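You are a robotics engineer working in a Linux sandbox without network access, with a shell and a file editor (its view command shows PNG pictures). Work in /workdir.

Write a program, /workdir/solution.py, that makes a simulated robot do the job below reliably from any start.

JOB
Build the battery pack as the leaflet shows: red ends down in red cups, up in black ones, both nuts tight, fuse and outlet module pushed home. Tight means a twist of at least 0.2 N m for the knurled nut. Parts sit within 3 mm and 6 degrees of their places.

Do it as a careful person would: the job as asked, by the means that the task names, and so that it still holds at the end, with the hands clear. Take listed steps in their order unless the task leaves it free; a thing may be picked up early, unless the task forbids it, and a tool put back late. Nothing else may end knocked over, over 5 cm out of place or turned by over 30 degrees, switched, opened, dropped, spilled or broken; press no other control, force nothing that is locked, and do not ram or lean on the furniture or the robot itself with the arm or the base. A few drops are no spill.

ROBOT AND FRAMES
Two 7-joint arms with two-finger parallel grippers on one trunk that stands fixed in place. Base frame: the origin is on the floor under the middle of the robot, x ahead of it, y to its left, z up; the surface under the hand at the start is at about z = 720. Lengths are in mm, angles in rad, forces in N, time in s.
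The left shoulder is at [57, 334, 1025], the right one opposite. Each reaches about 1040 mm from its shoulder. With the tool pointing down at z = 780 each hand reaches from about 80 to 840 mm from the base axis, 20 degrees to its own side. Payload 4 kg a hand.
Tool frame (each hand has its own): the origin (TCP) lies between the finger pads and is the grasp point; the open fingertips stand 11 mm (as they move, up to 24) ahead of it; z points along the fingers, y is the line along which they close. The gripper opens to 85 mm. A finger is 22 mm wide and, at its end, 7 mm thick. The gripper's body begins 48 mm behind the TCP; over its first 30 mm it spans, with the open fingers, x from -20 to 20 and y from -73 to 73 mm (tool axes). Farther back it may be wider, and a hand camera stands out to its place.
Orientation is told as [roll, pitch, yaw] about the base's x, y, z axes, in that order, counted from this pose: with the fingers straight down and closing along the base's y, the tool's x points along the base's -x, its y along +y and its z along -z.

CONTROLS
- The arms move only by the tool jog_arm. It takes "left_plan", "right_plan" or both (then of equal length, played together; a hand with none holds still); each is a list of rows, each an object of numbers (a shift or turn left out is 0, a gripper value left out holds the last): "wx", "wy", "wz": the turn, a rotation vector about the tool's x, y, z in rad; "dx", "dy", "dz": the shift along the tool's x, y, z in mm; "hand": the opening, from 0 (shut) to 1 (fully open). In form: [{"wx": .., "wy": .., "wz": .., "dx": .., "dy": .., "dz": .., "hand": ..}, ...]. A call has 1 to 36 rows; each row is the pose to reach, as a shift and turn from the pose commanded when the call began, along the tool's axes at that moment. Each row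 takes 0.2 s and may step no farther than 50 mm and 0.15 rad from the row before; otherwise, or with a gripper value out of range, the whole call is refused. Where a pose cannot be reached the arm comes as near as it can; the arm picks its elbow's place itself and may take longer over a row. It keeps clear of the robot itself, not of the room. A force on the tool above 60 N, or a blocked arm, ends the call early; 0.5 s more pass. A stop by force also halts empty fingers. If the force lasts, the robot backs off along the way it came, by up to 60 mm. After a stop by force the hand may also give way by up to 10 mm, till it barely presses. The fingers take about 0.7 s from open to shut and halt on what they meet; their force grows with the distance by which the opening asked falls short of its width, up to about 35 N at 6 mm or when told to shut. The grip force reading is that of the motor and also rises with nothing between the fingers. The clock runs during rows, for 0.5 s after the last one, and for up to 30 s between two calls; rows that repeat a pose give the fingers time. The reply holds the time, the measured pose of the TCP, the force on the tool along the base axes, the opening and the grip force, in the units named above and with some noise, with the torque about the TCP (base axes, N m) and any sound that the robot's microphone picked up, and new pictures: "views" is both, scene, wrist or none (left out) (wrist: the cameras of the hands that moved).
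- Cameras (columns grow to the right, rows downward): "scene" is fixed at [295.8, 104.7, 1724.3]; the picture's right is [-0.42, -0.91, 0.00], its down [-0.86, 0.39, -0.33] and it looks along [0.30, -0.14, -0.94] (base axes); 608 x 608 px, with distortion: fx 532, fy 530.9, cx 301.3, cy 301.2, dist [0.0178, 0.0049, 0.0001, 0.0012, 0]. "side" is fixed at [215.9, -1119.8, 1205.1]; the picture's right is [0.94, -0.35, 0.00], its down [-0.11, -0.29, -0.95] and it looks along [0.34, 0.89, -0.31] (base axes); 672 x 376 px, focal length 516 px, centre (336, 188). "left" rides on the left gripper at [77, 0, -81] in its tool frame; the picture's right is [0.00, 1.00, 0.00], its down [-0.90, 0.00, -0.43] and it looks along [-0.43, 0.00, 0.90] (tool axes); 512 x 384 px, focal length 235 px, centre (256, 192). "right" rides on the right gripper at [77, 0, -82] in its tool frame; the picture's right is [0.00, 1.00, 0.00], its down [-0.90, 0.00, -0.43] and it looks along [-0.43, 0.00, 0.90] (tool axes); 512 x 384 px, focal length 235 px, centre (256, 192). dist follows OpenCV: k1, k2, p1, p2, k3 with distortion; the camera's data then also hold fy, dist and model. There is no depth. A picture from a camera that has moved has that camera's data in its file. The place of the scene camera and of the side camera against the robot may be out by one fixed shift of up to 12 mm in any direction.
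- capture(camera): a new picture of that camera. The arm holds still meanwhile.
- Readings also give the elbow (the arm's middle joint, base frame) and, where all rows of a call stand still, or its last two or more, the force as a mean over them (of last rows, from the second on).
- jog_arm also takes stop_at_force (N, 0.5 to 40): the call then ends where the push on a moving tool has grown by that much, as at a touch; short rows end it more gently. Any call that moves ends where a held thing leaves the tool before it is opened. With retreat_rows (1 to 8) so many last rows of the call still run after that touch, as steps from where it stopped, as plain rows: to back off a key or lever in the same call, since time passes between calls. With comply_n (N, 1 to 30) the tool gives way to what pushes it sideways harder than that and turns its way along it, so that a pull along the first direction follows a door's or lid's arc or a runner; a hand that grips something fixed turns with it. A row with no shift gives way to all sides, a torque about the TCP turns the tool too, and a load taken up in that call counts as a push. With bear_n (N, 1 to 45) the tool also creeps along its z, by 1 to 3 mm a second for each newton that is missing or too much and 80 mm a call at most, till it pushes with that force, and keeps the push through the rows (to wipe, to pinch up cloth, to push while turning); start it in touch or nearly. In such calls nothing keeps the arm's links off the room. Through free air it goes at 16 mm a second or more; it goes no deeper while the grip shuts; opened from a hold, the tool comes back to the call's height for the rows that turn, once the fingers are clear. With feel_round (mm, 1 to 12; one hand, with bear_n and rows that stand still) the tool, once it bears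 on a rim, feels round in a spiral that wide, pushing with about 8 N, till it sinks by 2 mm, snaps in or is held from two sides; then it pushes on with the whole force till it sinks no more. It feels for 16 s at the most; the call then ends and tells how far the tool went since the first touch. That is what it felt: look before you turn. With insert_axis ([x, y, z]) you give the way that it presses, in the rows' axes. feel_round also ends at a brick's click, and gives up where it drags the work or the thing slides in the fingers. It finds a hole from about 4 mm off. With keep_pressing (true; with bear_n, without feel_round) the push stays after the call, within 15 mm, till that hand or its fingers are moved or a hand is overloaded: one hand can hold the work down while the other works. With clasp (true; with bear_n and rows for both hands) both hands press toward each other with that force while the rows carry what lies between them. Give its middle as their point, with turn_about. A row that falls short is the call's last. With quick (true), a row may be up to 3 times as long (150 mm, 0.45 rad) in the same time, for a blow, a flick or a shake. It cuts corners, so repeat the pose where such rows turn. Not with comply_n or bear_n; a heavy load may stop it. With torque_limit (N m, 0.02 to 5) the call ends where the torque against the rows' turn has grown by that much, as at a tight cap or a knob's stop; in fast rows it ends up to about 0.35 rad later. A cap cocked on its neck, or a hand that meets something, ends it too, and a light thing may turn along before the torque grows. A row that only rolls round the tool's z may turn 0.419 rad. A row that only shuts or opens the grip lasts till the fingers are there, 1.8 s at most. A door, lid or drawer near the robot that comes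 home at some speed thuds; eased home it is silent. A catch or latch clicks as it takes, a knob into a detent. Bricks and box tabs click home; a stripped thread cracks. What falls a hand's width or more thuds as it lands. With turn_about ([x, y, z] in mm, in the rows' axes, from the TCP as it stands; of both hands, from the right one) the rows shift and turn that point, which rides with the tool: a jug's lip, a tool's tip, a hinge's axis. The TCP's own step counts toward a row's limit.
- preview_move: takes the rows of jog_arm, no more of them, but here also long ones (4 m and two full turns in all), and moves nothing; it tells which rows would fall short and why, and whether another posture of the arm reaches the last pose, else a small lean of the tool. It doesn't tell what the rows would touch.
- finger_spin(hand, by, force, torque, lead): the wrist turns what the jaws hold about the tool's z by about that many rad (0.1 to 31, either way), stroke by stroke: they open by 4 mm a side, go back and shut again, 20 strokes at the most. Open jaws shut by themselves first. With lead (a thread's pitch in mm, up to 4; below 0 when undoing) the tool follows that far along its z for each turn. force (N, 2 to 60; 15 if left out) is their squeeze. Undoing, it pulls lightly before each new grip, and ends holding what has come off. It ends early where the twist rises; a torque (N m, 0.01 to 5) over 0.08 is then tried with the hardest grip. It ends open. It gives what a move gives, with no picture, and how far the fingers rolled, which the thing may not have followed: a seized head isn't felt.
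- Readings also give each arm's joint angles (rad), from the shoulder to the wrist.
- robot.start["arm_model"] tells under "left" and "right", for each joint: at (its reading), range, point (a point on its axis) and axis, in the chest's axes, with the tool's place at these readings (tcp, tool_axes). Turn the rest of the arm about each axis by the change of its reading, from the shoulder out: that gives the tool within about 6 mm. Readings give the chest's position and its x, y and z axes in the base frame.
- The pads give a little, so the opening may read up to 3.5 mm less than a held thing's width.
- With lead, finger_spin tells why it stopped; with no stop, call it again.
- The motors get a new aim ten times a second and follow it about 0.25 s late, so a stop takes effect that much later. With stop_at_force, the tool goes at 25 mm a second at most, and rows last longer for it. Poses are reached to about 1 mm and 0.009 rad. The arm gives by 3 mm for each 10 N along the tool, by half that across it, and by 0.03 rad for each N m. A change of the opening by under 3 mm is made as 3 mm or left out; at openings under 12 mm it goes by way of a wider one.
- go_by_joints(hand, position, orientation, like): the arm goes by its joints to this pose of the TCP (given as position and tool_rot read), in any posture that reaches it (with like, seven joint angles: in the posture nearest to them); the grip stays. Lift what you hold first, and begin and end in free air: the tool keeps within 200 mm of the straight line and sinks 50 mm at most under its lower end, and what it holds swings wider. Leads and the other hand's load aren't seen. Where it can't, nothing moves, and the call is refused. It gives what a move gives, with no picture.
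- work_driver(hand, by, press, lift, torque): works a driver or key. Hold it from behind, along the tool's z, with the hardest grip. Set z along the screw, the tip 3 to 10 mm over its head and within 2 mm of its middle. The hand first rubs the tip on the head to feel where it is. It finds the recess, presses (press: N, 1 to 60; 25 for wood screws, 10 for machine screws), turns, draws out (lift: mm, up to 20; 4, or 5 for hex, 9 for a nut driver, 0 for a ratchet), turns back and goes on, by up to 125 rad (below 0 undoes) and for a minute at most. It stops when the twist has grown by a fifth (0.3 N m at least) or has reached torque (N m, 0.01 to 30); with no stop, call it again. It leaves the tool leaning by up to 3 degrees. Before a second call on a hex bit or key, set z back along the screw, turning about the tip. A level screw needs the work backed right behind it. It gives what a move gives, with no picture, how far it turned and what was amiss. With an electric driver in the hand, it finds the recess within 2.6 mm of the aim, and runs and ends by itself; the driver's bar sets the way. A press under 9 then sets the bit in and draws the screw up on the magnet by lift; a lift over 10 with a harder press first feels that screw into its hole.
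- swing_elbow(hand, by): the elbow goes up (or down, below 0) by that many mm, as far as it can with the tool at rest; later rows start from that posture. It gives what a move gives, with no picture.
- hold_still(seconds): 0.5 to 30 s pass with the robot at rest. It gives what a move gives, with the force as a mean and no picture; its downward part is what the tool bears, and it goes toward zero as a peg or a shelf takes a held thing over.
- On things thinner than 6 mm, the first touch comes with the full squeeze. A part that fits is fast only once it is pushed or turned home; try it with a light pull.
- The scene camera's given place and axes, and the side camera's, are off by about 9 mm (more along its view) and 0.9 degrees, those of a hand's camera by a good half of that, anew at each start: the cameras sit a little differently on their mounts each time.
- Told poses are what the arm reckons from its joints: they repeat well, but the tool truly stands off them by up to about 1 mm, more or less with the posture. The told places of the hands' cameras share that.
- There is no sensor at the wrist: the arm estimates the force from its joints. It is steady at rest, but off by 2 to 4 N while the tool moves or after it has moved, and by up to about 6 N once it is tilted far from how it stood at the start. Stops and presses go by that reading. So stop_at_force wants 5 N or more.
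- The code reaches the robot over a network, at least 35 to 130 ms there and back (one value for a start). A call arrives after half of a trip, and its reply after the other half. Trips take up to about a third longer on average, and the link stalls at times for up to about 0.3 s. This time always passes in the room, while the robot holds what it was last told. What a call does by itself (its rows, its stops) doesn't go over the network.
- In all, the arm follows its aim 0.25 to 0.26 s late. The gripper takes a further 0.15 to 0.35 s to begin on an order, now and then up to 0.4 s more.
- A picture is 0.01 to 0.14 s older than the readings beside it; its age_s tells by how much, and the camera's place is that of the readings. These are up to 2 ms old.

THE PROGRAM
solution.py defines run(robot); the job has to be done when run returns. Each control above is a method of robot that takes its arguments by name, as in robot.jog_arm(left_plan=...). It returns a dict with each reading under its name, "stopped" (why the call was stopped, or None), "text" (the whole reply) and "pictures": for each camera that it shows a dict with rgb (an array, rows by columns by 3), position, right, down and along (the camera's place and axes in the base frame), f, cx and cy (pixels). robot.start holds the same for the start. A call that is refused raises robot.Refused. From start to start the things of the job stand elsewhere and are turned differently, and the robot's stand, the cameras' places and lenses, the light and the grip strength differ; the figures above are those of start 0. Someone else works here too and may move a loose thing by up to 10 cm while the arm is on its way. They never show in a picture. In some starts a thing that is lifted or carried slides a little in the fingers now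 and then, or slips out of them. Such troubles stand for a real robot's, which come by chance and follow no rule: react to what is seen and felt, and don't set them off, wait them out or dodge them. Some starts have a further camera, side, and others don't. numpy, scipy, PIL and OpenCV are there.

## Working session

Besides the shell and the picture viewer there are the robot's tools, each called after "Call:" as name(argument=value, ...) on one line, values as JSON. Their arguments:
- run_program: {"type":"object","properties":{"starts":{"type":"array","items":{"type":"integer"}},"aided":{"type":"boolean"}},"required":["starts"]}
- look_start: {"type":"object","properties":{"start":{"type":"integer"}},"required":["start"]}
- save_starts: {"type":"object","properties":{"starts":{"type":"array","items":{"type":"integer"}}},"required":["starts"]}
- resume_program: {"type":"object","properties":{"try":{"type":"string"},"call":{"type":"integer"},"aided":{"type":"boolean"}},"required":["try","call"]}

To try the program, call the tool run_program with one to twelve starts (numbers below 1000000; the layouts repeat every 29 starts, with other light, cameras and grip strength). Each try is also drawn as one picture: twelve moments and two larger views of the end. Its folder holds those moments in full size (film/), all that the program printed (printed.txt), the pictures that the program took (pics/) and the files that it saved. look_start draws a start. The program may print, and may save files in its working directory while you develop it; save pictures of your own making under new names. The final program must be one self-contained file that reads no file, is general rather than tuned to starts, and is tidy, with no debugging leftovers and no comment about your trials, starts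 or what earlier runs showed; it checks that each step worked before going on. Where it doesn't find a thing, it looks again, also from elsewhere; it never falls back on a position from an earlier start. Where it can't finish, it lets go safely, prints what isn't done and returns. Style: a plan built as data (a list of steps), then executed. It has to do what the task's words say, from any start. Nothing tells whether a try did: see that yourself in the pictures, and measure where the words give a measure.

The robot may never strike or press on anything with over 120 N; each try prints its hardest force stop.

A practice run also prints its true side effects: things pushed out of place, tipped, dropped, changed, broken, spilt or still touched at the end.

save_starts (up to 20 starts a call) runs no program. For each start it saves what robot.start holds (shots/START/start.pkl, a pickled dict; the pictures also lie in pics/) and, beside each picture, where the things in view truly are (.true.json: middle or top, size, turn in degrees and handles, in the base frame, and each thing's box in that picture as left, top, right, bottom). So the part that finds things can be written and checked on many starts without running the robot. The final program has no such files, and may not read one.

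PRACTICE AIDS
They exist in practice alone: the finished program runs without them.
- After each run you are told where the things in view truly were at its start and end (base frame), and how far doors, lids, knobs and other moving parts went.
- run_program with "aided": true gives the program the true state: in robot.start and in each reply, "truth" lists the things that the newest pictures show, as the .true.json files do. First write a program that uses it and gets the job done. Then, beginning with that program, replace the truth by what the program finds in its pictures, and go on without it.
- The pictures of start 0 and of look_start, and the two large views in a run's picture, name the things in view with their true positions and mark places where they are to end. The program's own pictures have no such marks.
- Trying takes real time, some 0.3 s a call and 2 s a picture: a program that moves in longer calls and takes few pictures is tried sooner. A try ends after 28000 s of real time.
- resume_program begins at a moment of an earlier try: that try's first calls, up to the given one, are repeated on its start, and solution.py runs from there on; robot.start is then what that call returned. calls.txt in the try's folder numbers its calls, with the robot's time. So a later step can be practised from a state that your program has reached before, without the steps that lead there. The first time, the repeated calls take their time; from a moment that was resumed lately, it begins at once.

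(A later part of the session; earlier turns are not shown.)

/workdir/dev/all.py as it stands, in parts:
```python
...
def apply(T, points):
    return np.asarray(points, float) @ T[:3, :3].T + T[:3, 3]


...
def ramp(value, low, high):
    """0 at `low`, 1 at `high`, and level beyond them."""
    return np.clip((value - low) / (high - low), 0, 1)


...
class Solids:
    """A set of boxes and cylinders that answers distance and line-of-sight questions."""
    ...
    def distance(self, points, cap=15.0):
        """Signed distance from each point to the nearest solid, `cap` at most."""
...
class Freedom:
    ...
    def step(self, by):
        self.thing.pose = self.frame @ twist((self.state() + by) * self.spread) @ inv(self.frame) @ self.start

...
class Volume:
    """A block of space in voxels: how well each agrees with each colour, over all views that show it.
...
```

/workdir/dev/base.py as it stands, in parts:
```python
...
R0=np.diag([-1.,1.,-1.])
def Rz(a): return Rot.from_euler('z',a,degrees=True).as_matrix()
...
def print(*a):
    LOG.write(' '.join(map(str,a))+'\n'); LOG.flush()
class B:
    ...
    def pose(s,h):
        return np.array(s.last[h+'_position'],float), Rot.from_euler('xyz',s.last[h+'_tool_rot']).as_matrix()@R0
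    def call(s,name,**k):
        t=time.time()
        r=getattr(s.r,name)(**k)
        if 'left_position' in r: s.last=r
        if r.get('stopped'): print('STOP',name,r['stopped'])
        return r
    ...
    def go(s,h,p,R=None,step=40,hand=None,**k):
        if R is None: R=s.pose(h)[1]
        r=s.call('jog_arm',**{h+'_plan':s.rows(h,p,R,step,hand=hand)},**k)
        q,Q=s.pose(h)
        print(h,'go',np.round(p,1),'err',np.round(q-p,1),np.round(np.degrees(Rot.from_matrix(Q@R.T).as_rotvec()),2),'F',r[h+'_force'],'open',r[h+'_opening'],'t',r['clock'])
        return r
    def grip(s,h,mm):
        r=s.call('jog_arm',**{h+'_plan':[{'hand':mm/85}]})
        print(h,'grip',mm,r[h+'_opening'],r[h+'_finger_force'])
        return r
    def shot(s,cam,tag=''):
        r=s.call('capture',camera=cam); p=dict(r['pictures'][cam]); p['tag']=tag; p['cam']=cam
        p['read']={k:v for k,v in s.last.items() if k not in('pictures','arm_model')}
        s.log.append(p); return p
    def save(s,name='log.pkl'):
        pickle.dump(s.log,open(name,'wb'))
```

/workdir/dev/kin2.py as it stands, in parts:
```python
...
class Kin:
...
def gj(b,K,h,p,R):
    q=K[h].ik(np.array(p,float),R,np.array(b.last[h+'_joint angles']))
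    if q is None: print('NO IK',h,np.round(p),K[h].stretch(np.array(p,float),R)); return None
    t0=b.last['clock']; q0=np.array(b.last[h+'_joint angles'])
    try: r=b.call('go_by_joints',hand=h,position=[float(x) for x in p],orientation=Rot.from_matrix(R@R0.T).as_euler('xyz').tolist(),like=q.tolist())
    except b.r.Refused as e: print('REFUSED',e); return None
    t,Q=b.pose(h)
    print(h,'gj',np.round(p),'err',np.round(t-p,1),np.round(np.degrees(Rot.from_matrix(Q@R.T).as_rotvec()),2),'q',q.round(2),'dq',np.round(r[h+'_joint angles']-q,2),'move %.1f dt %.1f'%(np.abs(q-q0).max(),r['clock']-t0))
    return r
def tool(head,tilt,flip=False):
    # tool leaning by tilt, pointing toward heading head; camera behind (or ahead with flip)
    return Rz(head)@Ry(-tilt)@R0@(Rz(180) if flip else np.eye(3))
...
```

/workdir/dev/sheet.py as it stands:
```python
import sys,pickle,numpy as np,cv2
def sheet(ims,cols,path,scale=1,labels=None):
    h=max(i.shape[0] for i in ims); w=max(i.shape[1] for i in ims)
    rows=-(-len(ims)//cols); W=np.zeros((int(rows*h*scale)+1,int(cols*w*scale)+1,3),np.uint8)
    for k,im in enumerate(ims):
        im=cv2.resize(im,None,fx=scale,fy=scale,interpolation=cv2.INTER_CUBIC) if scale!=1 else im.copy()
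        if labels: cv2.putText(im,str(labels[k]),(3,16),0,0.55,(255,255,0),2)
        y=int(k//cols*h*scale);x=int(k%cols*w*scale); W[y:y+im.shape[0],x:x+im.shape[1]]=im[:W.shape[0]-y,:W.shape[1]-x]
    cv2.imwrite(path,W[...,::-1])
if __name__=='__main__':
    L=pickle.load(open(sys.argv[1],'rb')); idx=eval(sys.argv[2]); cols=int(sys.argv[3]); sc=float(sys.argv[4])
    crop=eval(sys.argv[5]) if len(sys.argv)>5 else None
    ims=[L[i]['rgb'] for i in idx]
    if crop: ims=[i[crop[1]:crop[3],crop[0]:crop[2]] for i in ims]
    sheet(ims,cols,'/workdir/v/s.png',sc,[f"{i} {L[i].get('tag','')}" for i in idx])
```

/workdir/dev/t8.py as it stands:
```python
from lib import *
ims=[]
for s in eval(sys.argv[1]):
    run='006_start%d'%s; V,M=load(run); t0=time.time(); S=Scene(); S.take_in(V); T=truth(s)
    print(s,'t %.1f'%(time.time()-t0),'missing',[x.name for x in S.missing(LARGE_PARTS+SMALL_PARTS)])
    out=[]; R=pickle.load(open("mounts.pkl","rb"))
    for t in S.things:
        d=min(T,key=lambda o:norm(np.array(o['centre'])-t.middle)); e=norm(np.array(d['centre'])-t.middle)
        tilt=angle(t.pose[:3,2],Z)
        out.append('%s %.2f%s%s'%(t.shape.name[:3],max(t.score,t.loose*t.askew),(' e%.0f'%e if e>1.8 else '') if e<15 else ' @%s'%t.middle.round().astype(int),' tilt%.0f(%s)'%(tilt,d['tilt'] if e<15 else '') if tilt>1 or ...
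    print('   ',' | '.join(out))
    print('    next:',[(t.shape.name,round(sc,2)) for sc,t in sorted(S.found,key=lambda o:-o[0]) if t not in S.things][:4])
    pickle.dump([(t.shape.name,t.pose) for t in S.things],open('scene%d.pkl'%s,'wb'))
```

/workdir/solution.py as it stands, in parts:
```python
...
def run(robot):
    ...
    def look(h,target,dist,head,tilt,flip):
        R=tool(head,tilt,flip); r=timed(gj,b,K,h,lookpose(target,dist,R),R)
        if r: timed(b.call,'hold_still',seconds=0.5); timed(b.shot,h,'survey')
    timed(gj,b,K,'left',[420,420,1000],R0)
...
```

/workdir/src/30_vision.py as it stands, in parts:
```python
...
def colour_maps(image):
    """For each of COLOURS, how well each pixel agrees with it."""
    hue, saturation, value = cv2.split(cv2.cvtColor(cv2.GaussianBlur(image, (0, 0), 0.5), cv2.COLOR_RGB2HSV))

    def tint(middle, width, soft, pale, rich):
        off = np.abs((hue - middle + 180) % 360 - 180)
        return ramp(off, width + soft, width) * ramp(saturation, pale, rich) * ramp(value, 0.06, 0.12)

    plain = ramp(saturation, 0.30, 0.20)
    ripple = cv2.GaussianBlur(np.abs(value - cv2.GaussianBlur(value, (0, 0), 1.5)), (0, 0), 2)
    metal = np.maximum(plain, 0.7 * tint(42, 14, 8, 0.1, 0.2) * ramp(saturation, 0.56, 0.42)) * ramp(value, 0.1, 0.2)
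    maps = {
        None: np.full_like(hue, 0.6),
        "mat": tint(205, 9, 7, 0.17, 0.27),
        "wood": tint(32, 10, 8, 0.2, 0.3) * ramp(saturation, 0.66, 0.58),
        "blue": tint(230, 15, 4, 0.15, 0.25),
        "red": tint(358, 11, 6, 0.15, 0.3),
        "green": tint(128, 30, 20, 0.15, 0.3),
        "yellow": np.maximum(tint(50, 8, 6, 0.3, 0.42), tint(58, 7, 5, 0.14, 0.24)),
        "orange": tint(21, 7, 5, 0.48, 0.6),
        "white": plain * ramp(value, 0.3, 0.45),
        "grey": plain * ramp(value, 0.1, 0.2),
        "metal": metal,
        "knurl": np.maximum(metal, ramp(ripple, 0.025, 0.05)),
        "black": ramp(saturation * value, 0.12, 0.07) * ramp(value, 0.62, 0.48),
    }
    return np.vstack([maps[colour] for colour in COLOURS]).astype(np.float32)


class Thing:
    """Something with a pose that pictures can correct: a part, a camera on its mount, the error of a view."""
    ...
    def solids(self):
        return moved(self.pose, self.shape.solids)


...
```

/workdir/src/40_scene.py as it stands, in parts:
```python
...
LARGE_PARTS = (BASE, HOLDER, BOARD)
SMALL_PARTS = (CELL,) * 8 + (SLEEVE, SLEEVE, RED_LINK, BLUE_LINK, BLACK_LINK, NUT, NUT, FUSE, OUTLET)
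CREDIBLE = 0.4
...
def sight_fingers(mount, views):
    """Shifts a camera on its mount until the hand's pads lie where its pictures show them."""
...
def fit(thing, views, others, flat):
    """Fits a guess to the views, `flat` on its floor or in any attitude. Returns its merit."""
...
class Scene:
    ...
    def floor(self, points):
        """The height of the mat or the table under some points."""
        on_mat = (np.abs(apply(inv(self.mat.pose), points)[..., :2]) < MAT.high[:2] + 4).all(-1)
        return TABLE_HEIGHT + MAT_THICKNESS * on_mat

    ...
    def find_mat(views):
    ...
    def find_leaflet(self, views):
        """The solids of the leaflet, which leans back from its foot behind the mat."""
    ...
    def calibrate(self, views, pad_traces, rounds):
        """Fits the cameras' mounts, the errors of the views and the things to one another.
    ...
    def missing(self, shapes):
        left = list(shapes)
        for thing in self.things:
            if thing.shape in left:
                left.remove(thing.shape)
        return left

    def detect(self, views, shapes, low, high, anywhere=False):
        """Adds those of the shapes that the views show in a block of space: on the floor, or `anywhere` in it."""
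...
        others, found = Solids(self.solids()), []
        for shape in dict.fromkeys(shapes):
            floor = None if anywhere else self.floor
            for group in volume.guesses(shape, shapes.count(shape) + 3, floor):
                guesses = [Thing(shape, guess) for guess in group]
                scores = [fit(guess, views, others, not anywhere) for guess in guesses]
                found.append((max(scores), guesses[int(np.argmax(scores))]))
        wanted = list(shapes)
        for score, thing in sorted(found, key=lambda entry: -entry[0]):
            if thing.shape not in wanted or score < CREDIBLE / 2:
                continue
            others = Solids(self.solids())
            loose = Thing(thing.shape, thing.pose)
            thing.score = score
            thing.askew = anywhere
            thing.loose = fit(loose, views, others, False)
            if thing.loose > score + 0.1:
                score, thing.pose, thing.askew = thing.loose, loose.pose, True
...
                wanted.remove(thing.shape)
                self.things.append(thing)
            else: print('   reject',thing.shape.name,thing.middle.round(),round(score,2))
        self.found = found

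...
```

View /workdir/v/s.png

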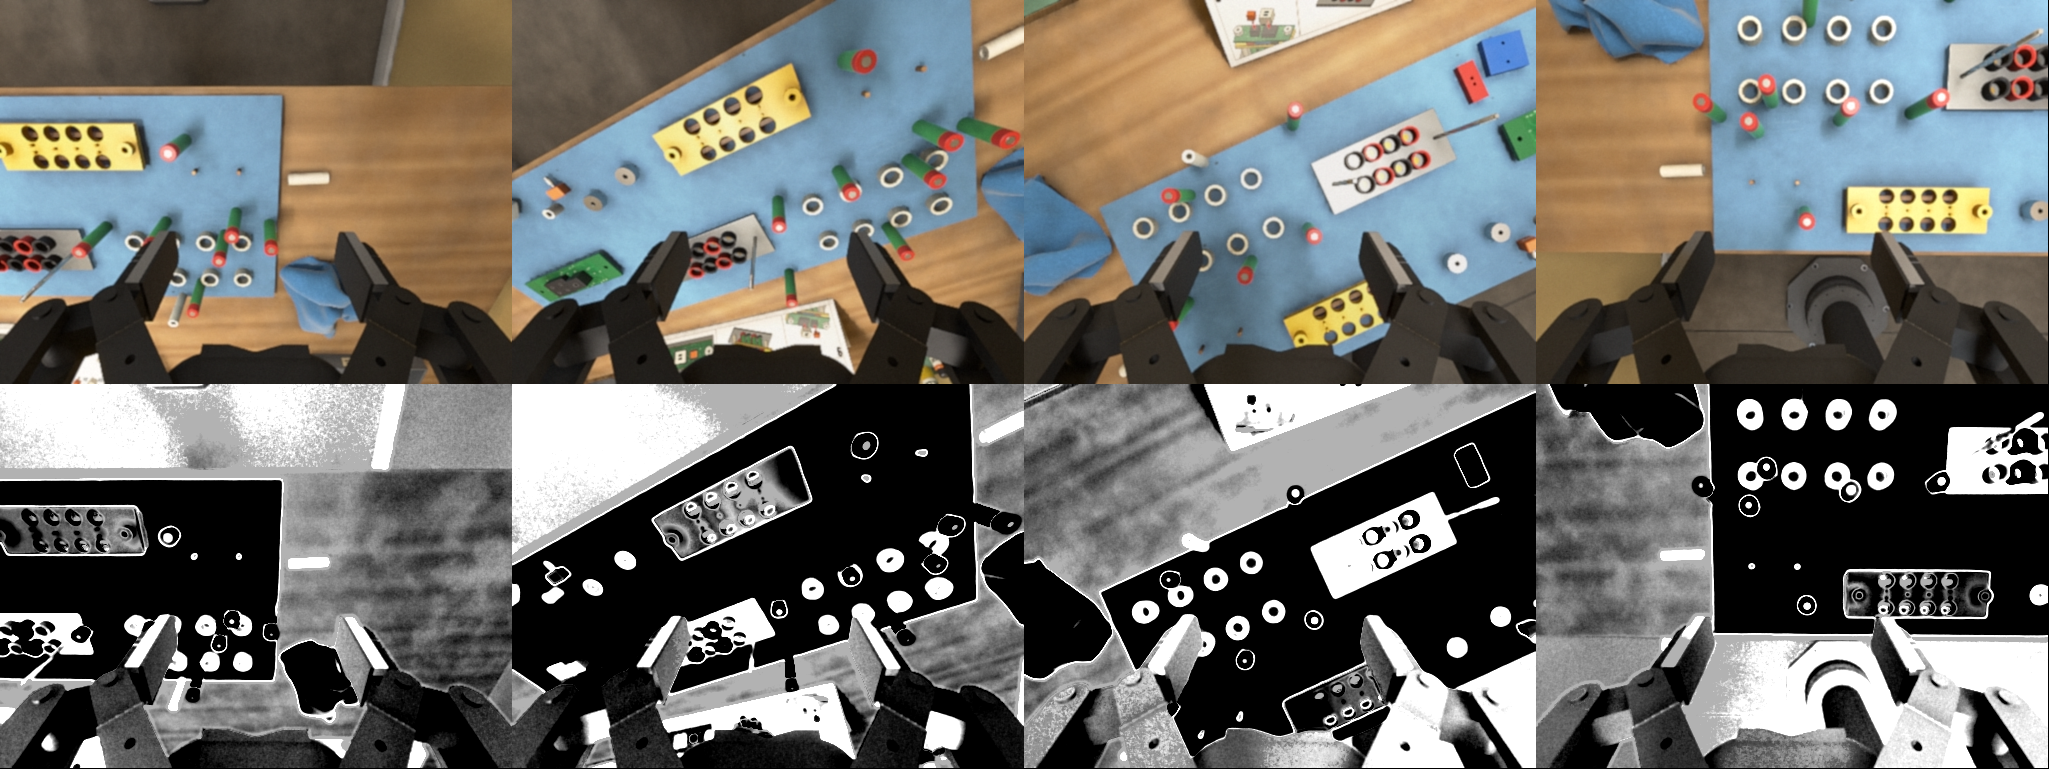

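```bash
cd /workdir; python - <<'EOF'
p='src/30_vision.py'; s=open(p).read()
s=s.replace('''    metal = np.maximum(plain, 0.7 * tint(42, 14, 8, 0.1, 0.2) * ramp(saturation, 0.56, 0.42)) * ramp(value, 0.1, 0.2)
''','''    grey, tan = plain * ramp(value, 0.1, 0.2), tint(42, 14, 8, 0.1, 0.2) * ramp(saturation, 0.56, 0.42)
''')
s=s.replace('"grey": plain * ramp(value, 0.1, 0.2),','"grey": grey,')
s=s.replace('"metal": metal,','"metal": np.maximum(grey, 0.4 * tan),')
s=s.replace('np.maximum(metal, ramp(ripple, 0.025, 0.05))','np.maximum(np.maximum(grey, 0.6 * tan), ramp(ripple, 0.025, 0.05))')
open(p,'w').write(s)
p='src/40_scene.py'; s=open(p).read()
a=s.index("    def detect(")
s=s[:a]+'''    def detect(self, views, shapes, low, high, spare, anywhere):
        """Adds those of the shapes that the views show in a block of space: flat on the floor, or `anywhere` in it."""
        volume = Volume(views, low, high, 3.5, self.solids()[1:], self.floor)
        others, found, wanted = Solids(self.solids()), [], list(shapes)
        for shape in dict.fromkeys(shapes):
            for group in volume.guesses(shape, shapes.count(shape) + spare, None if anywhere else self.floor):
                guesses = [Thing(shape, guess) for guess in group]
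                scores = [fit(guess, views, others, not anywhere) for guess in guesses]
                found.append((max(scores), guesses[int(np.argmax(scores))]))
        for score, thing in sorted(found, key=lambda entry: -entry[0]):
            if thing.shape in wanted and score > CREDIBLE / 2:
                others, loose = Solids(self.solids()), Thing(thing.shape, thing.pose)
                better = fit(loose, views, others, False)
                thing.askew = anywhere or better > score + 0.1 and self.propped(loose)
                if thing.askew:
                    score, thing.pose = better, loose.pose
                thing.score = score
                if score > CREDIBLE and others.distance(apply(thing.pose, thing.shape.core)).min() > -1.5:
                    wanted.remove(thing.shape)
                    self.things.append(thing)
        return wanted

    def propped(self, thing):
        """Whether it could be resting on more than one floor."""
        hull = apply(thing.pose, thing.shape.hull)
        edge = np.abs(np.abs(apply(inv(self.mat.pose), hull)[:, :2]) - MAT.high[:2]).min()
        return edge < 3 or Solids(self.solids(thing)[1:]).distance(hull).min() < 3

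    def seek(self, views, shapes, low, high):
        """Detects shapes with ever more effort. Returns those that stay missing."""
        for spare, anywhere in ((2, False), (8, False), (6, True)):
            if shapes:
                if spare > 2: print('  again', anywhere, [s.name for s in shapes])
                shapes = self.detect(views, shapes, low, np.add(high, 90 * anywhere * Z), spare, anywhere)
        return shapes

    def take_in(self, views):
        """Builds the scene from views of the whole mat."""
        pad_traces = [trace for mount in {view.mount for view in views}
                      for trace in sight_fingers(mount, [view for view in views if view.mount is mount])]
        self.mat = self.find_mat(views)
        self.calibrate(views, pad_traces, [(5, 0.02), (5, 0.02), (4, 0.05), (3, 0.1)])
        self.fixtures = self.mat.solids + self.find_leaflet(views)
        x, y, _ = self.mat.middle
        self.detect(views, LARGE_PARTS, (x - 190, y - 420, 737), (x + 190, y + 420, 762), 1, True)
        self.calibrate(views, pad_traces, [(4, 0.05), (3, 0.1), (3, 0.2), (2, 0.4)])
        for shapes in (COLOURED_PARTS, PALE_PARTS):
            self.seek(views, shapes, (x - 182, y - 470, 723), (x + 270, y + 480, 779))
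        self.calibrate(views, pad_traces, [(2, 0.4), (2, 0.5), (1.5, 0.5)])
'''
s=s.replace("SMALL_PARTS = (CELL,) * 8 + (SLEEVE, SLEEVE, RED_LINK, BLUE_LINK, BLACK_LINK, NUT, NUT, FUSE, OUTLET)","COLOURED_PARTS = (CELL,) * 8 + (RED_LINK, BLUE_LINK, BLACK_LINK, FUSE)\nPALE_PARTS = (SLEEVE, SLEEVE, NUT, NUT, OUTLET)\nPARTS = LARGE_PARTS + COLOURED_PARTS + PALE_PARTS")
open(p,'w').write(s)
EOF
cd dev; sed -i 's/LARGE_PARTS+SMALL_PARTS/PARTS/; s/max(t.score,t.loose\*t.askew)/t.score/; /next:/d' t8.py
(python t8.py "(0,1,2,3,4,8)" > o1.txt 2>&1 &  python t8.py "(9,13,14,16,17,21)" > o2.txt 2>&1; wait); cat o1.txt o2.txt | sed 's/ @\[[^]]*\]//g'
```

```text
  again False ['cell']
0 t 21.6 missing []
    hol 0.81 | boa 0.62 | bas 0.62 | bla 0.84 | red 0.84 | blu 0.83 | cel 0.72 | cel 0.71 | cel 0.70 | cel 0.69 | cel 0.66 | cel 0.61 tilt90(90) | cel 0.61 | fus 0.50 tilt90() | cel 0.59 | sle 0.83 | sle 0.80 | nut 0.78 | out 0.76 | nut 0.70
1 t 24.6 missing []
    hol 0.78 | boa 0.73 | bas 0.63 | red 0.89 | blu 0.85 | bla 0.81 | cel 0.75 | fus 0.67 tilt90() | cel 0.67 | cel 0.66 | cel 0.64 | cel 0.62 | cel 0.62 | cel 0.56 | cel 0.56 | sle 0.83 | nut 0.83 | sle 0.80 | nut 0.76 | out 0.55 tilt180()
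2 t 21.2 missing []
    hol 0.76 | boa 0.73 | bas 0.60 | blu 0.89 | red 0.86 | bla 0.81 | cel 0.68 | cel 0.67 | cel 0.67 | cel 0.65 | cel 0.64 | fus 0.63 tilt90() | cel 0.61 | cel 0.59 | cel 0.59 | sle 0.78 | sle 0.71 | nut 0.70 | nut 0.65 | out 0.56 tilt180()
3 t 18.0 missing []
    hol 0.79 | boa 0.71 e2 | bas 0.62 | red 0.84 | bla 0.83 | blu 0.81 | cel 0.75 | cel 0.74 | cel 0.71 | cel 0.68 | cel 0.65 | cel 0.64 | cel 0.60 | fus 0.59 tilt90() | cel 0.58 tilt90(90) | sle 0.84 | out 0.77 | sle 0.77 | nut 0.71 | nut 0.56
  again False ['cell']
  again False ['sleeve']
4 t 28.9 missing []
    hol 0.76 | boa 0.74 | bas 0.62 | red 0.88 | bla 0.83 | cel 0.75 | cel 0.72 | cel 0.70 | cel 0.69 | cel 0.69 | cel 0.66 | blu 0.63 | fus 0.62 tilt90() | cel 0.53 tilt90(90) | cel 0.68 | sle 0.84 | nut 0.79 | out 0.77 | nut 0.76 | sle 0.73
8 t 21.9 missing []
    boa 0.72 | hol 0.64 | bas 0.62 | bla 0.85 | blu 0.82 | red 0.82 | cel 0.76 | fus 0.64 tilt90() | cel 0.57 | cel 0.56 | cel 0.53 | cel 0.53 | cel 0.49 | cel 0.46 | cel 0.41 | sle 0.85 tilt90(90) | nut 0.82 | out 0.79 | sle 0.78 | nut 0.76
9 t 21.4 missing []
    hol 0.76 | boa 0.71 | bas 0.63 | red 0.89 | blu 0.86 | bla 0.86 | cel 0.70 | cel 0.69 | cel 0.68 | cel 0.68 | fus 0.66 tilt90() | cel 0.66 | cel 0.64 | cel 0.62 | cel 0.52 | nut 0.83 | nut 0.81 | out 0.80 | sle 0.78 | sle 0.69
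  again False ['cell']
13 t 27.9 missing []
    hol 0.74 | boa 0.74 | bas 0.58 | bla 0.88 | blu 0.87 | red 0.85 | cel 0.71 | cel 0.70 | cel 0.69 | cel 0.68 | cel 0.66 | cel 0.65 | fus 0.59 tilt90() | cel 0.54 tilt90(90) | cel 0.58 | sle 0.85 | out 0.84 | sle 0.77 | nut 0.68 | nut 0.65
  again False ['sleeve']
14 t 26.6 missing []
    hol 0.77 | boa 0.74 | bas 0.63 | red 0.87 | blu 0.86 | bla 0.86 | cel 0.65 | cel 0.64 | cel 0.63 | cel 0.62 | cel 0.62 | cel 0.59 | cel 0.59 | cel 0.59 | fus 0.46 tilt90() | nut 0.83 | out 0.79 | sle 0.77 tilt90(90) | nut 0.72 | sle 0.79
  again False ['sleeve']
16 t 21.9 missing []
    boa 0.73 | hol 0.70 | bas 0.65 | red 0.87 | bla 0.86 | blu 0.85 | cel 0.73 | fus 0.72 tilt90() | cel 0.68 | cel 0.67 | cel 0.66 | cel 0.64 | cel 0.62 | cel 0.59 | cel 0.58 | nut 0.83 | out 0.82 | nut 0.81 | sle 0.79 | sle 0.69
  again False ['cell']
17 t 20.4 missing []
    hol 0.77 | boa 0.69 | bas 0.62 | blu 0.88 | red 0.82 | bla 0.80 | fus 0.73 tilt90() | cel 0.73 | cel 0.73 | cel 0.69 | cel 0.68 | cel 0.67 | cel 0.64 | cel 0.73 tilt102(101) | cel 0.68 | out 0.82 | sle 0.81 | nut 0.76 | nut 0.72 | sle 0.70 tilt90(90)
  again False ['cell']
21 t 23.2 missing []
    hol 0.81 e2 | boa 0.71 e2 | bas 0.58 | red 0.91 | blu 0.90 | bla 0.88 | cel 0.79 | cel 0.72 | cel 0.71 e2 | cel 0.70 | cel 0.69 e2 | fus 0.67 tilt90() | cel 0.65 | cel 0.69 tilt85(85) | cel 0.58 e2 | sle 0.84 | sle 0.80 e2 | nut 0.79 e2 | out 0.76 | nut 0.70 tilt90()
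```

```bash
cd /workdir; cat > dev/e5.py <<'EOF'
def run(robot):
    np.set_printoptions(suppress=True,linewidth=200,precision=2)
    b=B(robot); K={h:Kin(robot.start,h) for h in('left','right')}
    def rows(h,p,R,fr,hand=None):
        p0,Ra=b.pose(h); d=Ra.T@(np.array(p,float)-p0); w=Rot.from_matrix(Ra.T@R).as_rotvec()
        return [dict(zip(('dx','dy','dz','wx','wy','wz'),map(float,np.r_[d*f,w*f])),**({} if hand is None else {'hand':hand/85})) for f in fr]
    def rep(h,p,R):
        q,Q=b.pose(h); return h,'err',np.round(q-p,1),np.round(np.degrees(Rot.from_matrix(Q@R.T).as_rotvec()),2),'q',np.array(b.last[h+'_joint angles']),'el',b.last[h+'_elbow'],'F',b.last[h+'_force'],'op',b.last[h+'_opening']
    def go(tag,G,fr=None,still=False,hand=None,step=(45,.14),**k):
        if fr is None:
            n=max(max(np.linalg.norm(b.pose(h)[0]-p)/step[0],Rot.from_matrix(b.pose(h)[1].T@R).magnitude()/step[1]) for h,(p,R) in G.items()); n=int(np.ceil(n+1e-6)); fr=list(np.arange(1,n+1)/n)
        c=b.last['clock']; t=time.time()
        try: r=b.call('jog_arm',**{h+'_plan':rows(h,p,R,fr,hand) for h,(p,R) in G.items()},**k)
        except robot.Refused as e: print(tag,'REFUSED',e); return
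        print(tag,'rows',len(fr),'dt %.2f real %.1f'%(r['clock']-c,time.time()-t))
        for h,(p,R) in G.items(): print('    ',*rep(h,p,R))
        if still:
            b.call('hold_still',seconds=0.5)
            for h,(p,R) in G.items(): print('   later',*rep(h,p,R)[:4])
        return r
    L,Rr='left','right'; P=lambda *a:np.array(a,float)
    r=go('start',{L:(P(500,350,1000),R0),Rr:(P(500,-350,1000),R0)},still=True); print(r['text'])
    go('fast',{L:(P(680,350,930),R0)},still=True)
    go('eased',{L:(P(500,350,1000),R0)},fr=[.1,.33,.56,.79,.94,1],still=True)
    go('eased2',{L:(P(680,350,930),R0)},fr=[.1,.33,.56,.79,.94,1,1],still=True)
    for d in((.3,0,0),(0,.6,0),(-1,0,0),(0,0,-.5),(0,-2,0)):
        p,R=b.pose(L); go('small%s'%(d,),{L:(p+d,R)})
    t=time.time(); r=robot.preview_move(left_plan=rows(L,P(600,350,950),Rz(60)@R0,[.25,.5,.75,1])); print('preview',time.time()-t,{k:v for k,v in r.items()})
    r=robot.preview_move(left_plan=rows(L,P(600,350,950),Rz(-60)@R0,[.25,.5,.75,1])); print('preview',r)
    r=robot.preview_move(left_plan=rows(L,P(900,350,950),R0,[.25,.5,.75,1])); print('preview',r)
    go('roll',{L:(P(600,300,950),Rz(-170)@R0)},still=True)
    go('rollback quick',{L:(P(600,350,950),R0)},step=(120,.3),quick=True,still=True)
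    go('roll quick',{L:(P(600,300,950),Rz(-170)@R0)},step=(120,.43),quick=True,still=True)
    go('tilt45',{L:(P(680,300,900),tool(0,45,1))},still=True)
    go('far',{L:(P(738,23,890),tool(-60,15,1))},still=True)
    go('close',{L:(P(738,23,890),tool(-60,15,1))},hand=34)
    for w in(0,26,34):
        c=b.last['clock']; b.grip(L,w); print('   dt',b.last['clock']-c)
    go('roll R',{Rr:(P(560,-300,950),Rz(-100)@R0)},step=(120,.3),quick=True)
    go('pre',{L:(P(580,150,920),tool(-90,45,1)),Rr:(P(580,-150,920),tool(90,45,1))},hand=34)
    go('hor',{L:(P(580,100,900),tool(-90,90,1)),Rr:(P(580,-100,900),tool(90,90,1))},still=True)
    for y in(60,37,30):
        go('near%d'%y,{L:(P(580,y,900),tool(-90,90,1)),Rr:(P(580,-y,900),tool(90,90,1))},step=(15,.1))
        if y==37: b.shot(L,'face'); b.shot(Rr,'face'); b.shot('scene','face')
    go('apart',{L:(P(580,70,900),tool(-90,90,1)),Rr:(P(580,-70,900),tool(90,90,1))})
    go('cross',{L:(P(580,70,900),tool(-90,90,1)@Rz(90))})
    for y in(30,20):
        go('near%d'%y,{L:(P(580,y,900),tool(-90,90,1)@Rz(90)),Rr:(P(580,-y,900),tool(90,90,1))},step=(15,.1),stop_at_force=8)
    go('apart',{L:(P(580,120,900),tool(-90,90,1)@Rz(90)),Rr:(P(580,-120,900),tool(90,90,1))})
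    go('down',{L:(P(600,300,930),tool(-90,10,1)),Rr:(P(720,-60,900),tool(70,15,1))},still=True)
    b.save()
EOF
cat dev/base.py dev/kin2.py dev/e5.py > solution.py
```

```text
(no output)
```

Call:
run_program(starts=[0], aided=true)

```text
start 0: the program ran to its end; ended at 60 s after 47 calls; force stops 0; side effects: none; picture: runs/007_start0/film.png
truly, at the start (base frame, mm): lithium cell middle [638.0, 276.0, 764.0], turned 136.0 degrees; lithium cell middle [821.0, 348.0, 764.0], turned -117.0 degrees; lithium cell middle [576.0, 271.0, 764.0], turned -151.0 degrees; lithium cell middle [624.0, 120.0, 764.0], turned -120.0 degrees; lithium cell middle [499.0, 244.0, 764.0], turned 104.0 degrees; lithium cell middle [566.0, 393.0, 729.0], turned -179.0 degrees; lithium cell middle [806.0, 218.0, 764.0], turned -4.0 degrees; lithium cell middle [799.0, 10.0, 764.0], turned 70.0 degrees; spacer sleeve middle [625.0, 207.0, 760.0], turned -143.0 degrees; spacer sleeve middle [760.0, 234.0, 760.0], turned -135.0 degrees; cell holder middle [550.0, 90.0, 750.0], turned -90.0 degrees; red link middle [770.0, -200.0, 737.0], turned -90.0 degrees; blue link middle [750.0, -327.0, 737.0], turned 114.0 degrees; black link middle [603.0, -222.0, 737.0], turned 171.0 degrees; protection board middle [670.0, -300.0, 752.0], turned -90.0 degrees; knurled nut middle [550.0, -70.0, 739.0], turned -90.0 degrees
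truly, at the end (base frame, mm): lithium cell middle [638.0, 276.0, 764.0], turned 136.0 degrees; lithium cell middle [821.0, 348.0, 764.0], turned -117.0 degrees; lithium cell middle [576.0, 271.0, 764.0], turned -151.0 degrees; lithium cell middle [624.0, 120.0, 764.0], turned -120.0 degrees; lithium cell middle [499.0, 244.0, 764.0], turned 104.0 degrees; lithium cell middle [566.0, 393.0, 729.0], turned -179.0 degrees; lithium cell middle [806.0, 218.0, 764.0], turned -4.0 degrees; lithium cell middle [799.0, 10.0, 764.0], turned 70.0 degrees; spacer sleeve middle [625.0, 207.0, 760.0], turned -143.0 degrees; spacer sleeve middle [760.0, 234.0, 760.0], turned -135.0 degrees; cell holder middle [550.0, 90.0, 750.0], turned -90.0 degrees; red link middle [770.0, -200.0, 737.0], turned -90.0 degrees; blue link middle [750.0, -327.0, 737.0], turned 114.0 degrees; black link middle [603.0, -222.0, 737.0], turned 171.0 degrees; protection board middle [670.0, -300.0, 752.0], turned -90.0 degrees; knurled nut middle [550.0, -70.0, 739.0], turned -90.0 degrees
```

```bash
cd /workdir; cat runs/007_start0/log.txt | cut -c1-1500; python dev/sheet.py runs/007_start0/log.pkl "[0,1,2]" 3 1
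```

```text
start rows 4 dt 1.50 real 6.3
     left err [ 0.   0.6 -0.6] [-0.11 -0.11 -0.  ] q [-0.7   0.56 -1.04  1.55  0.49  1.32  2.74] el [221.0, 476.1, 1385.0] F [-0.2, 1.6, 0.3] op 85.3
     right err [-0.1 -0.5 -0.3] [0.11 0.   0.11] q [-0.72  0.59 -1.11  1.55  0.53  1.34  2.7 ] el [225.0, -487.9, 1378.1] F [0.0, -0.1, -0.5] op 85.3
   later left err [-0.2  0.3 -0.5] [-0.11 -0.11 -0.  ]
   later right err [ 0.1 -0.1 -0.1] [ 0.   -0.11  0.11]
clock: 1.5
left_position: [500.0, 350.6, 999.4]
left_tool_rot: [-0.002, -0.002, 0.0]
left_force: [-0.2, 1.6, 0.3]
left_ft_torque: [-0.26, -0.03, 0.03]
left_opening: 85.3
left_finger_force: 0.0
left_joint angles: [-0.698, 0.557, -1.042, 1.552, 0.49, 1.316, 2.738]
left_elbow: [221.0, 476.1, 1385.0]
right_position: [499.9, -350.5, 999.7]
right_tool_rot: [0.002, 0.0, 0.002]
right_force: [0.0, -0.1, -0.5]
right_ft_torque: [0.18, 0.1, 0.12]
right_opening: 85.3
right_finger_force: 0.2
right_joint angles: [-0.724, 0.586, -1.108, 1.55, 0.532, 1.337, 2.7]
right_elbow: [225.0, -487.9, 1378.1]
left joints allow a turn about the tool's z of: [0.873, -6.283]
right joints allow a turn about the tool's z of: [6.283, -0.873]
chest position: [0.1, 0.0, 1024.6]
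chest axes: [[1.0, 0.0, 0.0], [0.0, 1.0, 0.0], [0.0, 0.0, 1.0]]
fast rows 5 dt 1.60 real 5.1
     left err [ 0.1  0.3 -0.1] [ 0.17  0.29 -0.12] q [-0.33  0.98 -0.84  0.91  0.67  1.49  2.84] el [385.0, 448.9, 1264.0] F [-0.7, -0.1, 2.4] op 85.3
   later left err [-0.1  0.2 -0.4] [0.17 0.   0.  ]
eased rows 6 dt 1.80 real 7.9
     left err [-0.5 -0.1  0.9] [ 0.29 -0.17  0.  ] q [-0.69  0.56 -1.04  1.55  0.5   1.32  2.73] el [221.1, 474.9, 1384.9] F [-0.3, 1.1, 1.7] op 85.3
   later left err [ 0.  -0.3  0.5] [0.23 0.   0.  ]
eased2 rows 7 dt 1.90 real 6.2
     left err [ 0.1  0.  -0.3] [-0.29  0.    0.  ] q [-0.34  0.98 -0.85  0.92  0.67  1.48  2.83] el [383.0, 452.1, 1264.9] F [-0.4, 0.6, 1.1] op 85.3
   later left err [ 0.1 -0.1 -0.4] [-0.4  0.   0. ]
small(0.3, 0, 0) rows 1 dt 0.80 real 3.3
     left err [-0.3  0.   0. ] [0. 0. 0.] q [-0.34  0.98 -0.85  0.92  0.67  1.47  2.83] el [383.0, 452.1, 1264.9] F [-0.3, 0.7, 1.0] op 85.3
small(0, 0.6, 0) rows 1 dt 0.70 real 2.1
     left err [0.5 0.5 0.3] [0.11 0.   0.  ] q [-0.34  0.98 -0.85  0.92  0.67  1.48  2.84] el [383.0, 452.1, 1264.9] F [-0.4, 0.7, 1.3] op 85.3
small(-1, 0, 0) rows 1 dt 0.80 real 3.2
     left err [-0.2 -0.1 -0.4] [-0.11  0.    0.  ] q [-0.34  0.97 -0.85  0.93  0.67  1.47  2.83] el [383.1, 452.9, 1265.0] F [0.4, 0.8, 0.3] op 85.3
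small(0, 0, -0.5) rows 1 dt 0.70 real 2.2
     left err [ 0.1 -0.1  0.7] [0. 0. 0.] q [-0.34  0.97 -0.85  0.93  0.67  1.47  2.83] el [383.1, 452.9, 1265.0] F [0.2, 0.7, -0.1] op 85.3
small(0, -2, 0) rows 1 dt 0.70 real 2.7
     left err [-0.2 -0.5 -0.4] [0.06 0.   0.  ] q [-0.34  0.97 -0.85  0.93  0.67  1.47  2.83] el [383.2, 452.1, 1265.0] F [-0.3, 1.9, 0.9] op 85.3
preview 0.3777577877044678 {'stopped': None, 'text': 'every row is in reach', 'every row is in reach': '', 'truth': [{'name': 'lithium cell', 'centre': [638.0, 276.0, 764.0], 'size': [18.0, 18.0, 65.0], 'yaw': 136.0, 'tilt': 0, 'foot_top_z': [732.0, 797.0]}, {'name': 'lithium cell', 'centre': [821.0, 348.0, 764.0], 'size': [18.0, 18.0, 65.0], 'yaw': -117.0, 'tilt': 0, 'foot_top_z': [732.0, 797.0]}, {'name': 'lithium cell', 'centre': [576.0, 271.0, 764.0], 'size': [18.0, 18.0, 65.0], 'yaw': -151.0, 'tilt': 0, 'foot_top_z': [732.0, 797.0]}, {'name': 'lithium cell', 'centre': [624.0, 120.0, 764.0], 'size': [18.0, 18.0, 65.0], 'yaw': -120.0, 'tilt': 0, 'foot_top_z': [732.0, 797.0]}, {'name': 'lithium cell', 'centre': [499.0, 244.0, 764.0], 'size': [18.0, 18.0, 65.0], 'yaw': 104.0, 'tilt': 0, 'foot_top_z': [732.0, 797.0]}, {'name': 'lithium cell', 'centre': [566.0, 393.0, 729.0], 'size': [18.0, 18.0, 65.0], 'yaw': -179.0, 'tilt': 90, 'foot_top_z': [716.0, 742.0]}, {'name': 'lithium cell', 'centre': [806.0, 218.0, 764.0], 'size': [18.0, 18.0, 65.0], 'yaw': -4.0, 'tilt': 0, 'foot_top_z': [732.0, 797.0]}, {'name': 'lithium cell', 'centre': [799.0, 10.0, 764.0], 'size': [18.0, 18.0, 65.0], 'yaw': 70.0, 'tilt': 0, 'foot_top_z': [732.0, 797.0]}, {'name': 'spacer sleeve', 'centre': [625.0, 207.0, 760.0], 'size': [16.0, 16.0, 55.0], 'yaw': -143.0, 'tilt': 0, 'foot_top_z': [732.0, 787.0]}, {'name': 'spacer sleeve', 'centre':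 [760.0, 234.0, 760.0], 'size': [16.0, 16.0, 55.0], 'yaw': -135.0,
preview {'stopped': None, 'text': 'left hand would fall short: row 3, 4 (row 3: joint 6, 7 at its end (1 is at the shoulder); short by 10.0 mm and 0.14 rad; another posture of the arm reaches the last pose)', 'left hand would fall short': 'row 3, 4 (row 3: joint 6, 7 at its end (1 is at the shoulder); short by 10.0 mm and 0.14 rad; another posture of the arm reaches the last pose)', 'truth': [{'name': 'lithium cell', 'centre': [638.0, 276.0, 764.0], 'size': [18.0, 18.0, 65.0], 'yaw': 136.0, 'tilt': 0, 'foot_top_z': [732.0, 797.0]}, {'name': 'lithium cell', 'centre': [821.0, 348.0, 764.0], 'size': [18.0, 18.0, 65.0], 'yaw': -117.0, 'tilt': 0, 'foot_top_z': [732.0, 797.0]}, {'name': 'lithium cell', 'centre': [576.0, 271.0, 764.0], 'size': [18.0, 18.0, 65.0], 'yaw': -151.0, 'tilt': 0, 'foot_top_z': [732.0, 797.0]}, {'name': 'lithium cell', 'centre': [624.0, 120.0, 764.0], 'size': [18.0, 18.0, 65.0], 'yaw': -120.0, 'tilt': 0, 'foot_top_z': [732.0, 797.0]}, {'name': 'lithium cell', 'centre': [499.0, 244.0, 764.0], 'size': [18.0, 18.0, 65.0], 'yaw': 104.0, 'tilt': 0, 'foot_top_z': [732.0, 797.0]}, {'name': 'lithium cell', 'centre': [566.0, 393.0, 729.0], 'size': [18.0, 18.0, 65.0], 'yaw': -179.0, 'tilt': 90, 'foot_top_z': [716.0, 742.0]}, {'name': 'lithium cell', 'centre': [806.0, 218.0, 764.0], 'size': [18.0, 18.0, 65.0], 'yaw': -4.0, 'tilt': 0, 'foot_top_z': [732.0, 797.0]}, {'name': 'lithium cell', 'centre': [799.0, 10.0, 764.0], 'size': [18.0, 18.0, 65.0], 'yaw': 70.0, 'tilt': 
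preview {'stopped': None, 'text': 'left hand would fall short: row 2, 3, 4 (row 2: joint 7 at its end (1 is at the shoulder); short by 35.0 mm and 0.0 rad; no clear posture reaches the last pose from here)', 'left hand would fall short': 'row 2, 3, 4 (row 2: joint 7 at its end (1 is at the shoulder); short by 35.0 mm and 0.0 rad; no clear posture reaches the last pose from here)', 'truth': [{'name': 'lithium cell', 'centre': [638.0, 276.0, 764.0], 'size': [18.0, 18.0, 65.0], 'yaw': 136.0, 'tilt': 0, 'foot_top_z': [732.0, 797.0]}, {'name': 'lithium cell', 'centre': [821.0, 348.0, 764.0], 'size': [18.0, 18.0, 65.0], 'yaw': -117.0, 'tilt': 0, 'foot_top_z': [732.0, 797.0]}, {'name': 'lithium cell', 'centre': [576.0, 271.0, 764.0], 'size': [18.0, 18.0, 65.0], 'yaw': -151.0, 'tilt': 0, 'foot_top_z': [732.0, 797.0]}, {'name': 'lithium cell', 'centre': [624.0, 120.0, 764.0], 'size': [18.0, 18.0, 65.0], 'yaw': -120.0, 'tilt': 0, 'foot_top_z': [732.0, 797.0]}, {'name': 'lithium cell', 'centre': [499.0, 244.0, 764.0], 'size': [18.0, 18.0, 65.0], 'yaw': 104.0, 'tilt': 0, 'foot_top_z': [732.0, 797.0]}, {'name': 'lithium cell', 'centre': [566.0, 393.0, 729.0], 'size': [18.0, 18.0, 65.0], 'yaw': -179.0, 'tilt': 90, 'foot_top_z': [716.0, 742.0]}, {'name': 'lithium cell', 'centre': [806.0, 218.0, 764.0], 'size': [18.0, 18.0, 65.0], 'yaw': -4.0, 'tilt': 0, 'foot_top_z': [732.0, 797.0]}, {'name': 'lithium cell', 'centre': [799.0, 10.0, 764.0], 'size': [18.0, 18.0, 65.0], 'yaw': 70.0, 'tilt': 0,
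roll rows 22 dt 2.40 real 9.3
     left err [ 64.6  40.4 -18.1] [  0.12   0.66 139.29] q [-0.41  1.37 -1.91  0.99  1.57  1.97  3.06] el [431.0, 507.9, 1115.2] F [0.6, 1.2, 2.4] op 85.3
   later left err [ 64.7  40.1 -17.7] [  0.12   0.66 139.29]
rollback quick rows 2 dt 1.50 real 5.3
     left err [0.  0.9 1.1] [0.29 0.12 0.23] q [-0.59  1.2  -1.7   1.27  1.25  1.8   2.4 ] el [377.1, 557.0, 1184.0] F [0.7, 0.0, 2.0] op 85.3
   later left err [0.  0.4 0.6] [0.29 0.17 0.11]
roll quick rows 7 dt 2.00 real 8.3
     left err [-0.9 36.3 -0.4] [ -0.35  -0.19 126.91] q [-0.5   1.38 -2.02  1.28  1.51  2.05  3.06] el [414.2, 541.9, 1109.1] F [-0.4, -0.6, 1.6] op 85.3
   later left err [-0.9 36.6 -0.2] [ -0.24  -0.3  127.03]
tilt45 rows 18 dt 0.70 real 3.5
     left err [-81.3  35.9  49.7] [-53.24  20.2  127.53] q [-0.5   1.38 -2.01  1.29  1.51  2.05  3.06] el [414.0, 541.0, 1109.7] F [0.4, 0.8, 0.6] op 85.3
   later left err [-81.3  36.   49.5] [-53.2   20.33 127.58]
far rows 21 dt 4.70 real 18.3
     left err [0.  0.6 0.9] [-0.15  0.23  0.13] q [ 0.12  1.28 -1.31  0.59  1.1   1.43  0.36] el [460.0, 293.9, 1152.0] F [-0.9, 3.3, 0.1] op 85.3
   later left err [-0.2  0.3  1.2] [-0.27  0.1  -0.08]
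close rows 1 dt 1.20 real 4.6
     left err [ 0.4  0.  -0.7] [ 0.17 -0.09 -0.04] q [ 0.12  1.28 -1.31  0.6   1.1   1.42  0.36] el [460.0, 292.8, 1152.0] F [-0.2, 2.3, 1.0] op 40.0
left grip 0 0.0 27.6
   dt 1.2000000000000028
left grip 26 26.0 0.1
   dt 1.2999999999999972
left grip 34 34.0 0.0
   dt 1.1000000000000014
roll R rows 6 dt 2.10 real 8.6
     right err [0.2 0.3 0.1] [ 0.28  0.24 -0.21] q [ 0.31  0.55  0.42  1.46 -0.24  1.18  1.53] el [273.9, -266.9, 1382.1] F [-1.0, -0.4, 1.4] op 85.3
pre rows 6 dt 2.60 real 10.3
     left err [-0.7 -1.4 -0.3] [0.31 0.08 0.22] q [-0.67  1.46 -1.74  1.51  0.94  1.16  0.77] el [378.0, 600.0, 1078.0] F [-1.3, 2.4, -0.6] op 34.0
     right err [ 0.1 -0.7 -0.5] [-0.19 -0.16  0.23] q [-0.08  0.73 -0.    1.54 -0.88  1.15  2.14] el [338.0, -356.9, 1339.0] F [1.0, 0.8, -0.7] op 34.0
hor rows 6 dt 2.50 real 4.2
     left err [-0.1  0.7  0.9] [ 0.01 -0.01  0.08] q [-0.72  2.08 -1.88  1.48  0.71  0.97  1.29] el [329.2, 584.1, 823.9] F [-0.8, 1.2, -1.3] op 34.0
     right err [ 0.2  0.1 -0.3] [0.01 0.   0.1 ] q [-0.33  1.22 -0.3   1.5  -1.24  1.42  2.65] el [431.1, -463.0, 1172.0] F [2.2, 1.1, -0.6] op 34.0
   later left err [-0.2  0.6  1. ] [ 0.01 -0.01  0.02]
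   later right err [ 0.2  0.1 -0.2] [0.01 0.   0.1 ]
near60 rows 3 dt 1.20 real 4.0
     left err [ 0.2  0.1 -0.2] [ 0.01 -0.01 -0.04] q [-0.67  2.02 -1.77  1.5   0.6   0.84  1.37] el [351.0, 577.9, 848.2] F [-3.0, 2.0, -0.6] op 34.0
     right err [-0.2  0.4 -0.8] [ 0.01  0.01 -0.3 ] q [-0.27  1.22 -0.33  1.52 -1.3   1.35  2.67] el [438.0, -441.9, 1171.1] F [1.7, -0.1, -1.4] op 34.0
near37 rows 2 dt 0.90 real 4.0
     left err [0.3 0.1 0.9] [ 0.01 -0.01 -0.04] q [-0.63  2.02 -1.76  1.5   0.61  0.79  1.37] el [361.0, 565.9, 849.1] F [-1.3, 1.4, -1.5] op 34.0
     right err [-0.2 -0.1  0.4] [-0.03 -0.04  0.16] q [-0.24  1.22 -0.35  1.52 -1.32  1.32  2.67] el [442.1, -430.0, 1169.9] F [1.4, -0.3, -1.7] op 34.0
near30 rows 1 dt 1.00 real 2.4
     left err [-1.1  0.3 -0.4] [-0.04  0.02 -0.09] q [-0.62  2.02 -1.76  1.51  0.61  0.77  1.37] el [363.0, 563.1, 848.9] F [-1.5, 0.6, -2.1] op 34.0
     right err [-0.8 -0.5  0. ] [ 0.01  0.01 -0.18] q [-0.23  1.22 -0.36  1.53 -1.33  1.31  2.68] el [442.9, -426.9, 1169.8] F [2.7, -0.5, -1.8] op 34.0
apart rows 1 dt 0.80 real 3.3
     left err [ 0.5 -0.4 -0.9] [ 0.01 -0.01  0.14] q [-0.69  2.02 -1.76  1.49  0.59  0.85  1.39] el [346.2, 583.0, 848.9] F [-2.5, 1.9, -2.7] op 34.0
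     right err [ 1.  -0.4  0.6] [ 0.01  0.01 -0.18] q [-0.29  1.22 -0.33  1.51 -1.28  1.36  2.66] el [436.0, -449.9, 1171.0] F [2.6, 0.7, -2.1] op 34.0
cross rows 12 dt 2.90 real 11.0
     left err [0.1 0.3 0.9] [-0.3  -0.29  0.11] q [-0.66  2.11 -1.93  1.5   0.78  0.93  2.82] el [339.0, 563.0, 813.0] F [-1.6, 1.6, -3.3] op 34.0
near30 rows 3 dt 2.20 real 8.9
     left err [-0.1 -1.   0. ] [-0.01  0.29  0.  ] q [-0.59  2.1  -1.9   1.51  0.8   0.84  2.8 ] el [356.8, 543.9, 815.9] F [-1.8, 2.7, -2.9] op 34.0
     right err [-0.3  0.3 -0.1] [-0.    0.01  0.5 ] q [-0.23  1.23 -0.35  1.51 -1.33  1.32  2.67] el [444.1, -423.9, 1168.8] F [1.8, -0.4, -0.9] op 34.0
near20 rows 1 dt 0.90 real 4.7
     left err [ 0.   0.9 -0.2] [-0.01  0.29  0.  ] q [-0.57  2.1  -1.9   1.51  0.81  0.83  2.8 ] el [359.9, 539.0, 816.9] F [-1.6, 2.5, -1.1] op 34.0
     right err [-0.5 -0.1 -0.3] [-0.01  0.01 -0.18] q [-0.21  1.23 -0.36  1.52 -1.35  1.3   2.69] el [444.9, -418.9, 1168.9] F [1.0, -1.2, -1.0] op 34.0
apart rows 3 dt 1.10 real 4.3
     left err [-0.3  0.1 -0.5] [-0.18 -0.17 -0.11] q [-0.73  2.11 -1.94  1.47  0.75  1.04  2.85] el [320.0, 584.1, 813.1] F [-1.0, 0.4, -1.4] op 34.0
     right err [ 0.6 -0.3  0.4] [ 0.01  0.01 -0.13] q [-0.36  1.22 -0.3   1.49 -1.22  1.44  2.63] el [427.3, -476.0, 1171.0] F [0.2, 0.9, -0.9] op 34.0
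down rows 15 dt 3.60 real 13.5
     left err [0.9 0.1 1.5] [-0.08 -0.17 -0.19] q [-0.57  0.92 -1.14  1.31  0.67  1.31  1.07] el [334.8, 516.0, 1284.0] F [-0.2, 1.3, 0.4] op 34.0
     right err [-1.   0.6 -0.8] [-0.06 -0.21  0.1 ] q [ 0.43  1.    0.39  0.78 -0.56  1.29  1.12] el [386.0, -187.9, 1251.0] F [-0.3, 0.7, 1.6] op 34.0
   later left err [ 0.8 -0.1  1.3] [ 0.09 -0.28 -0.28]
   later right err [-1.2  0.5  0.3] [-0.06 -0.21  0.1 ]
```

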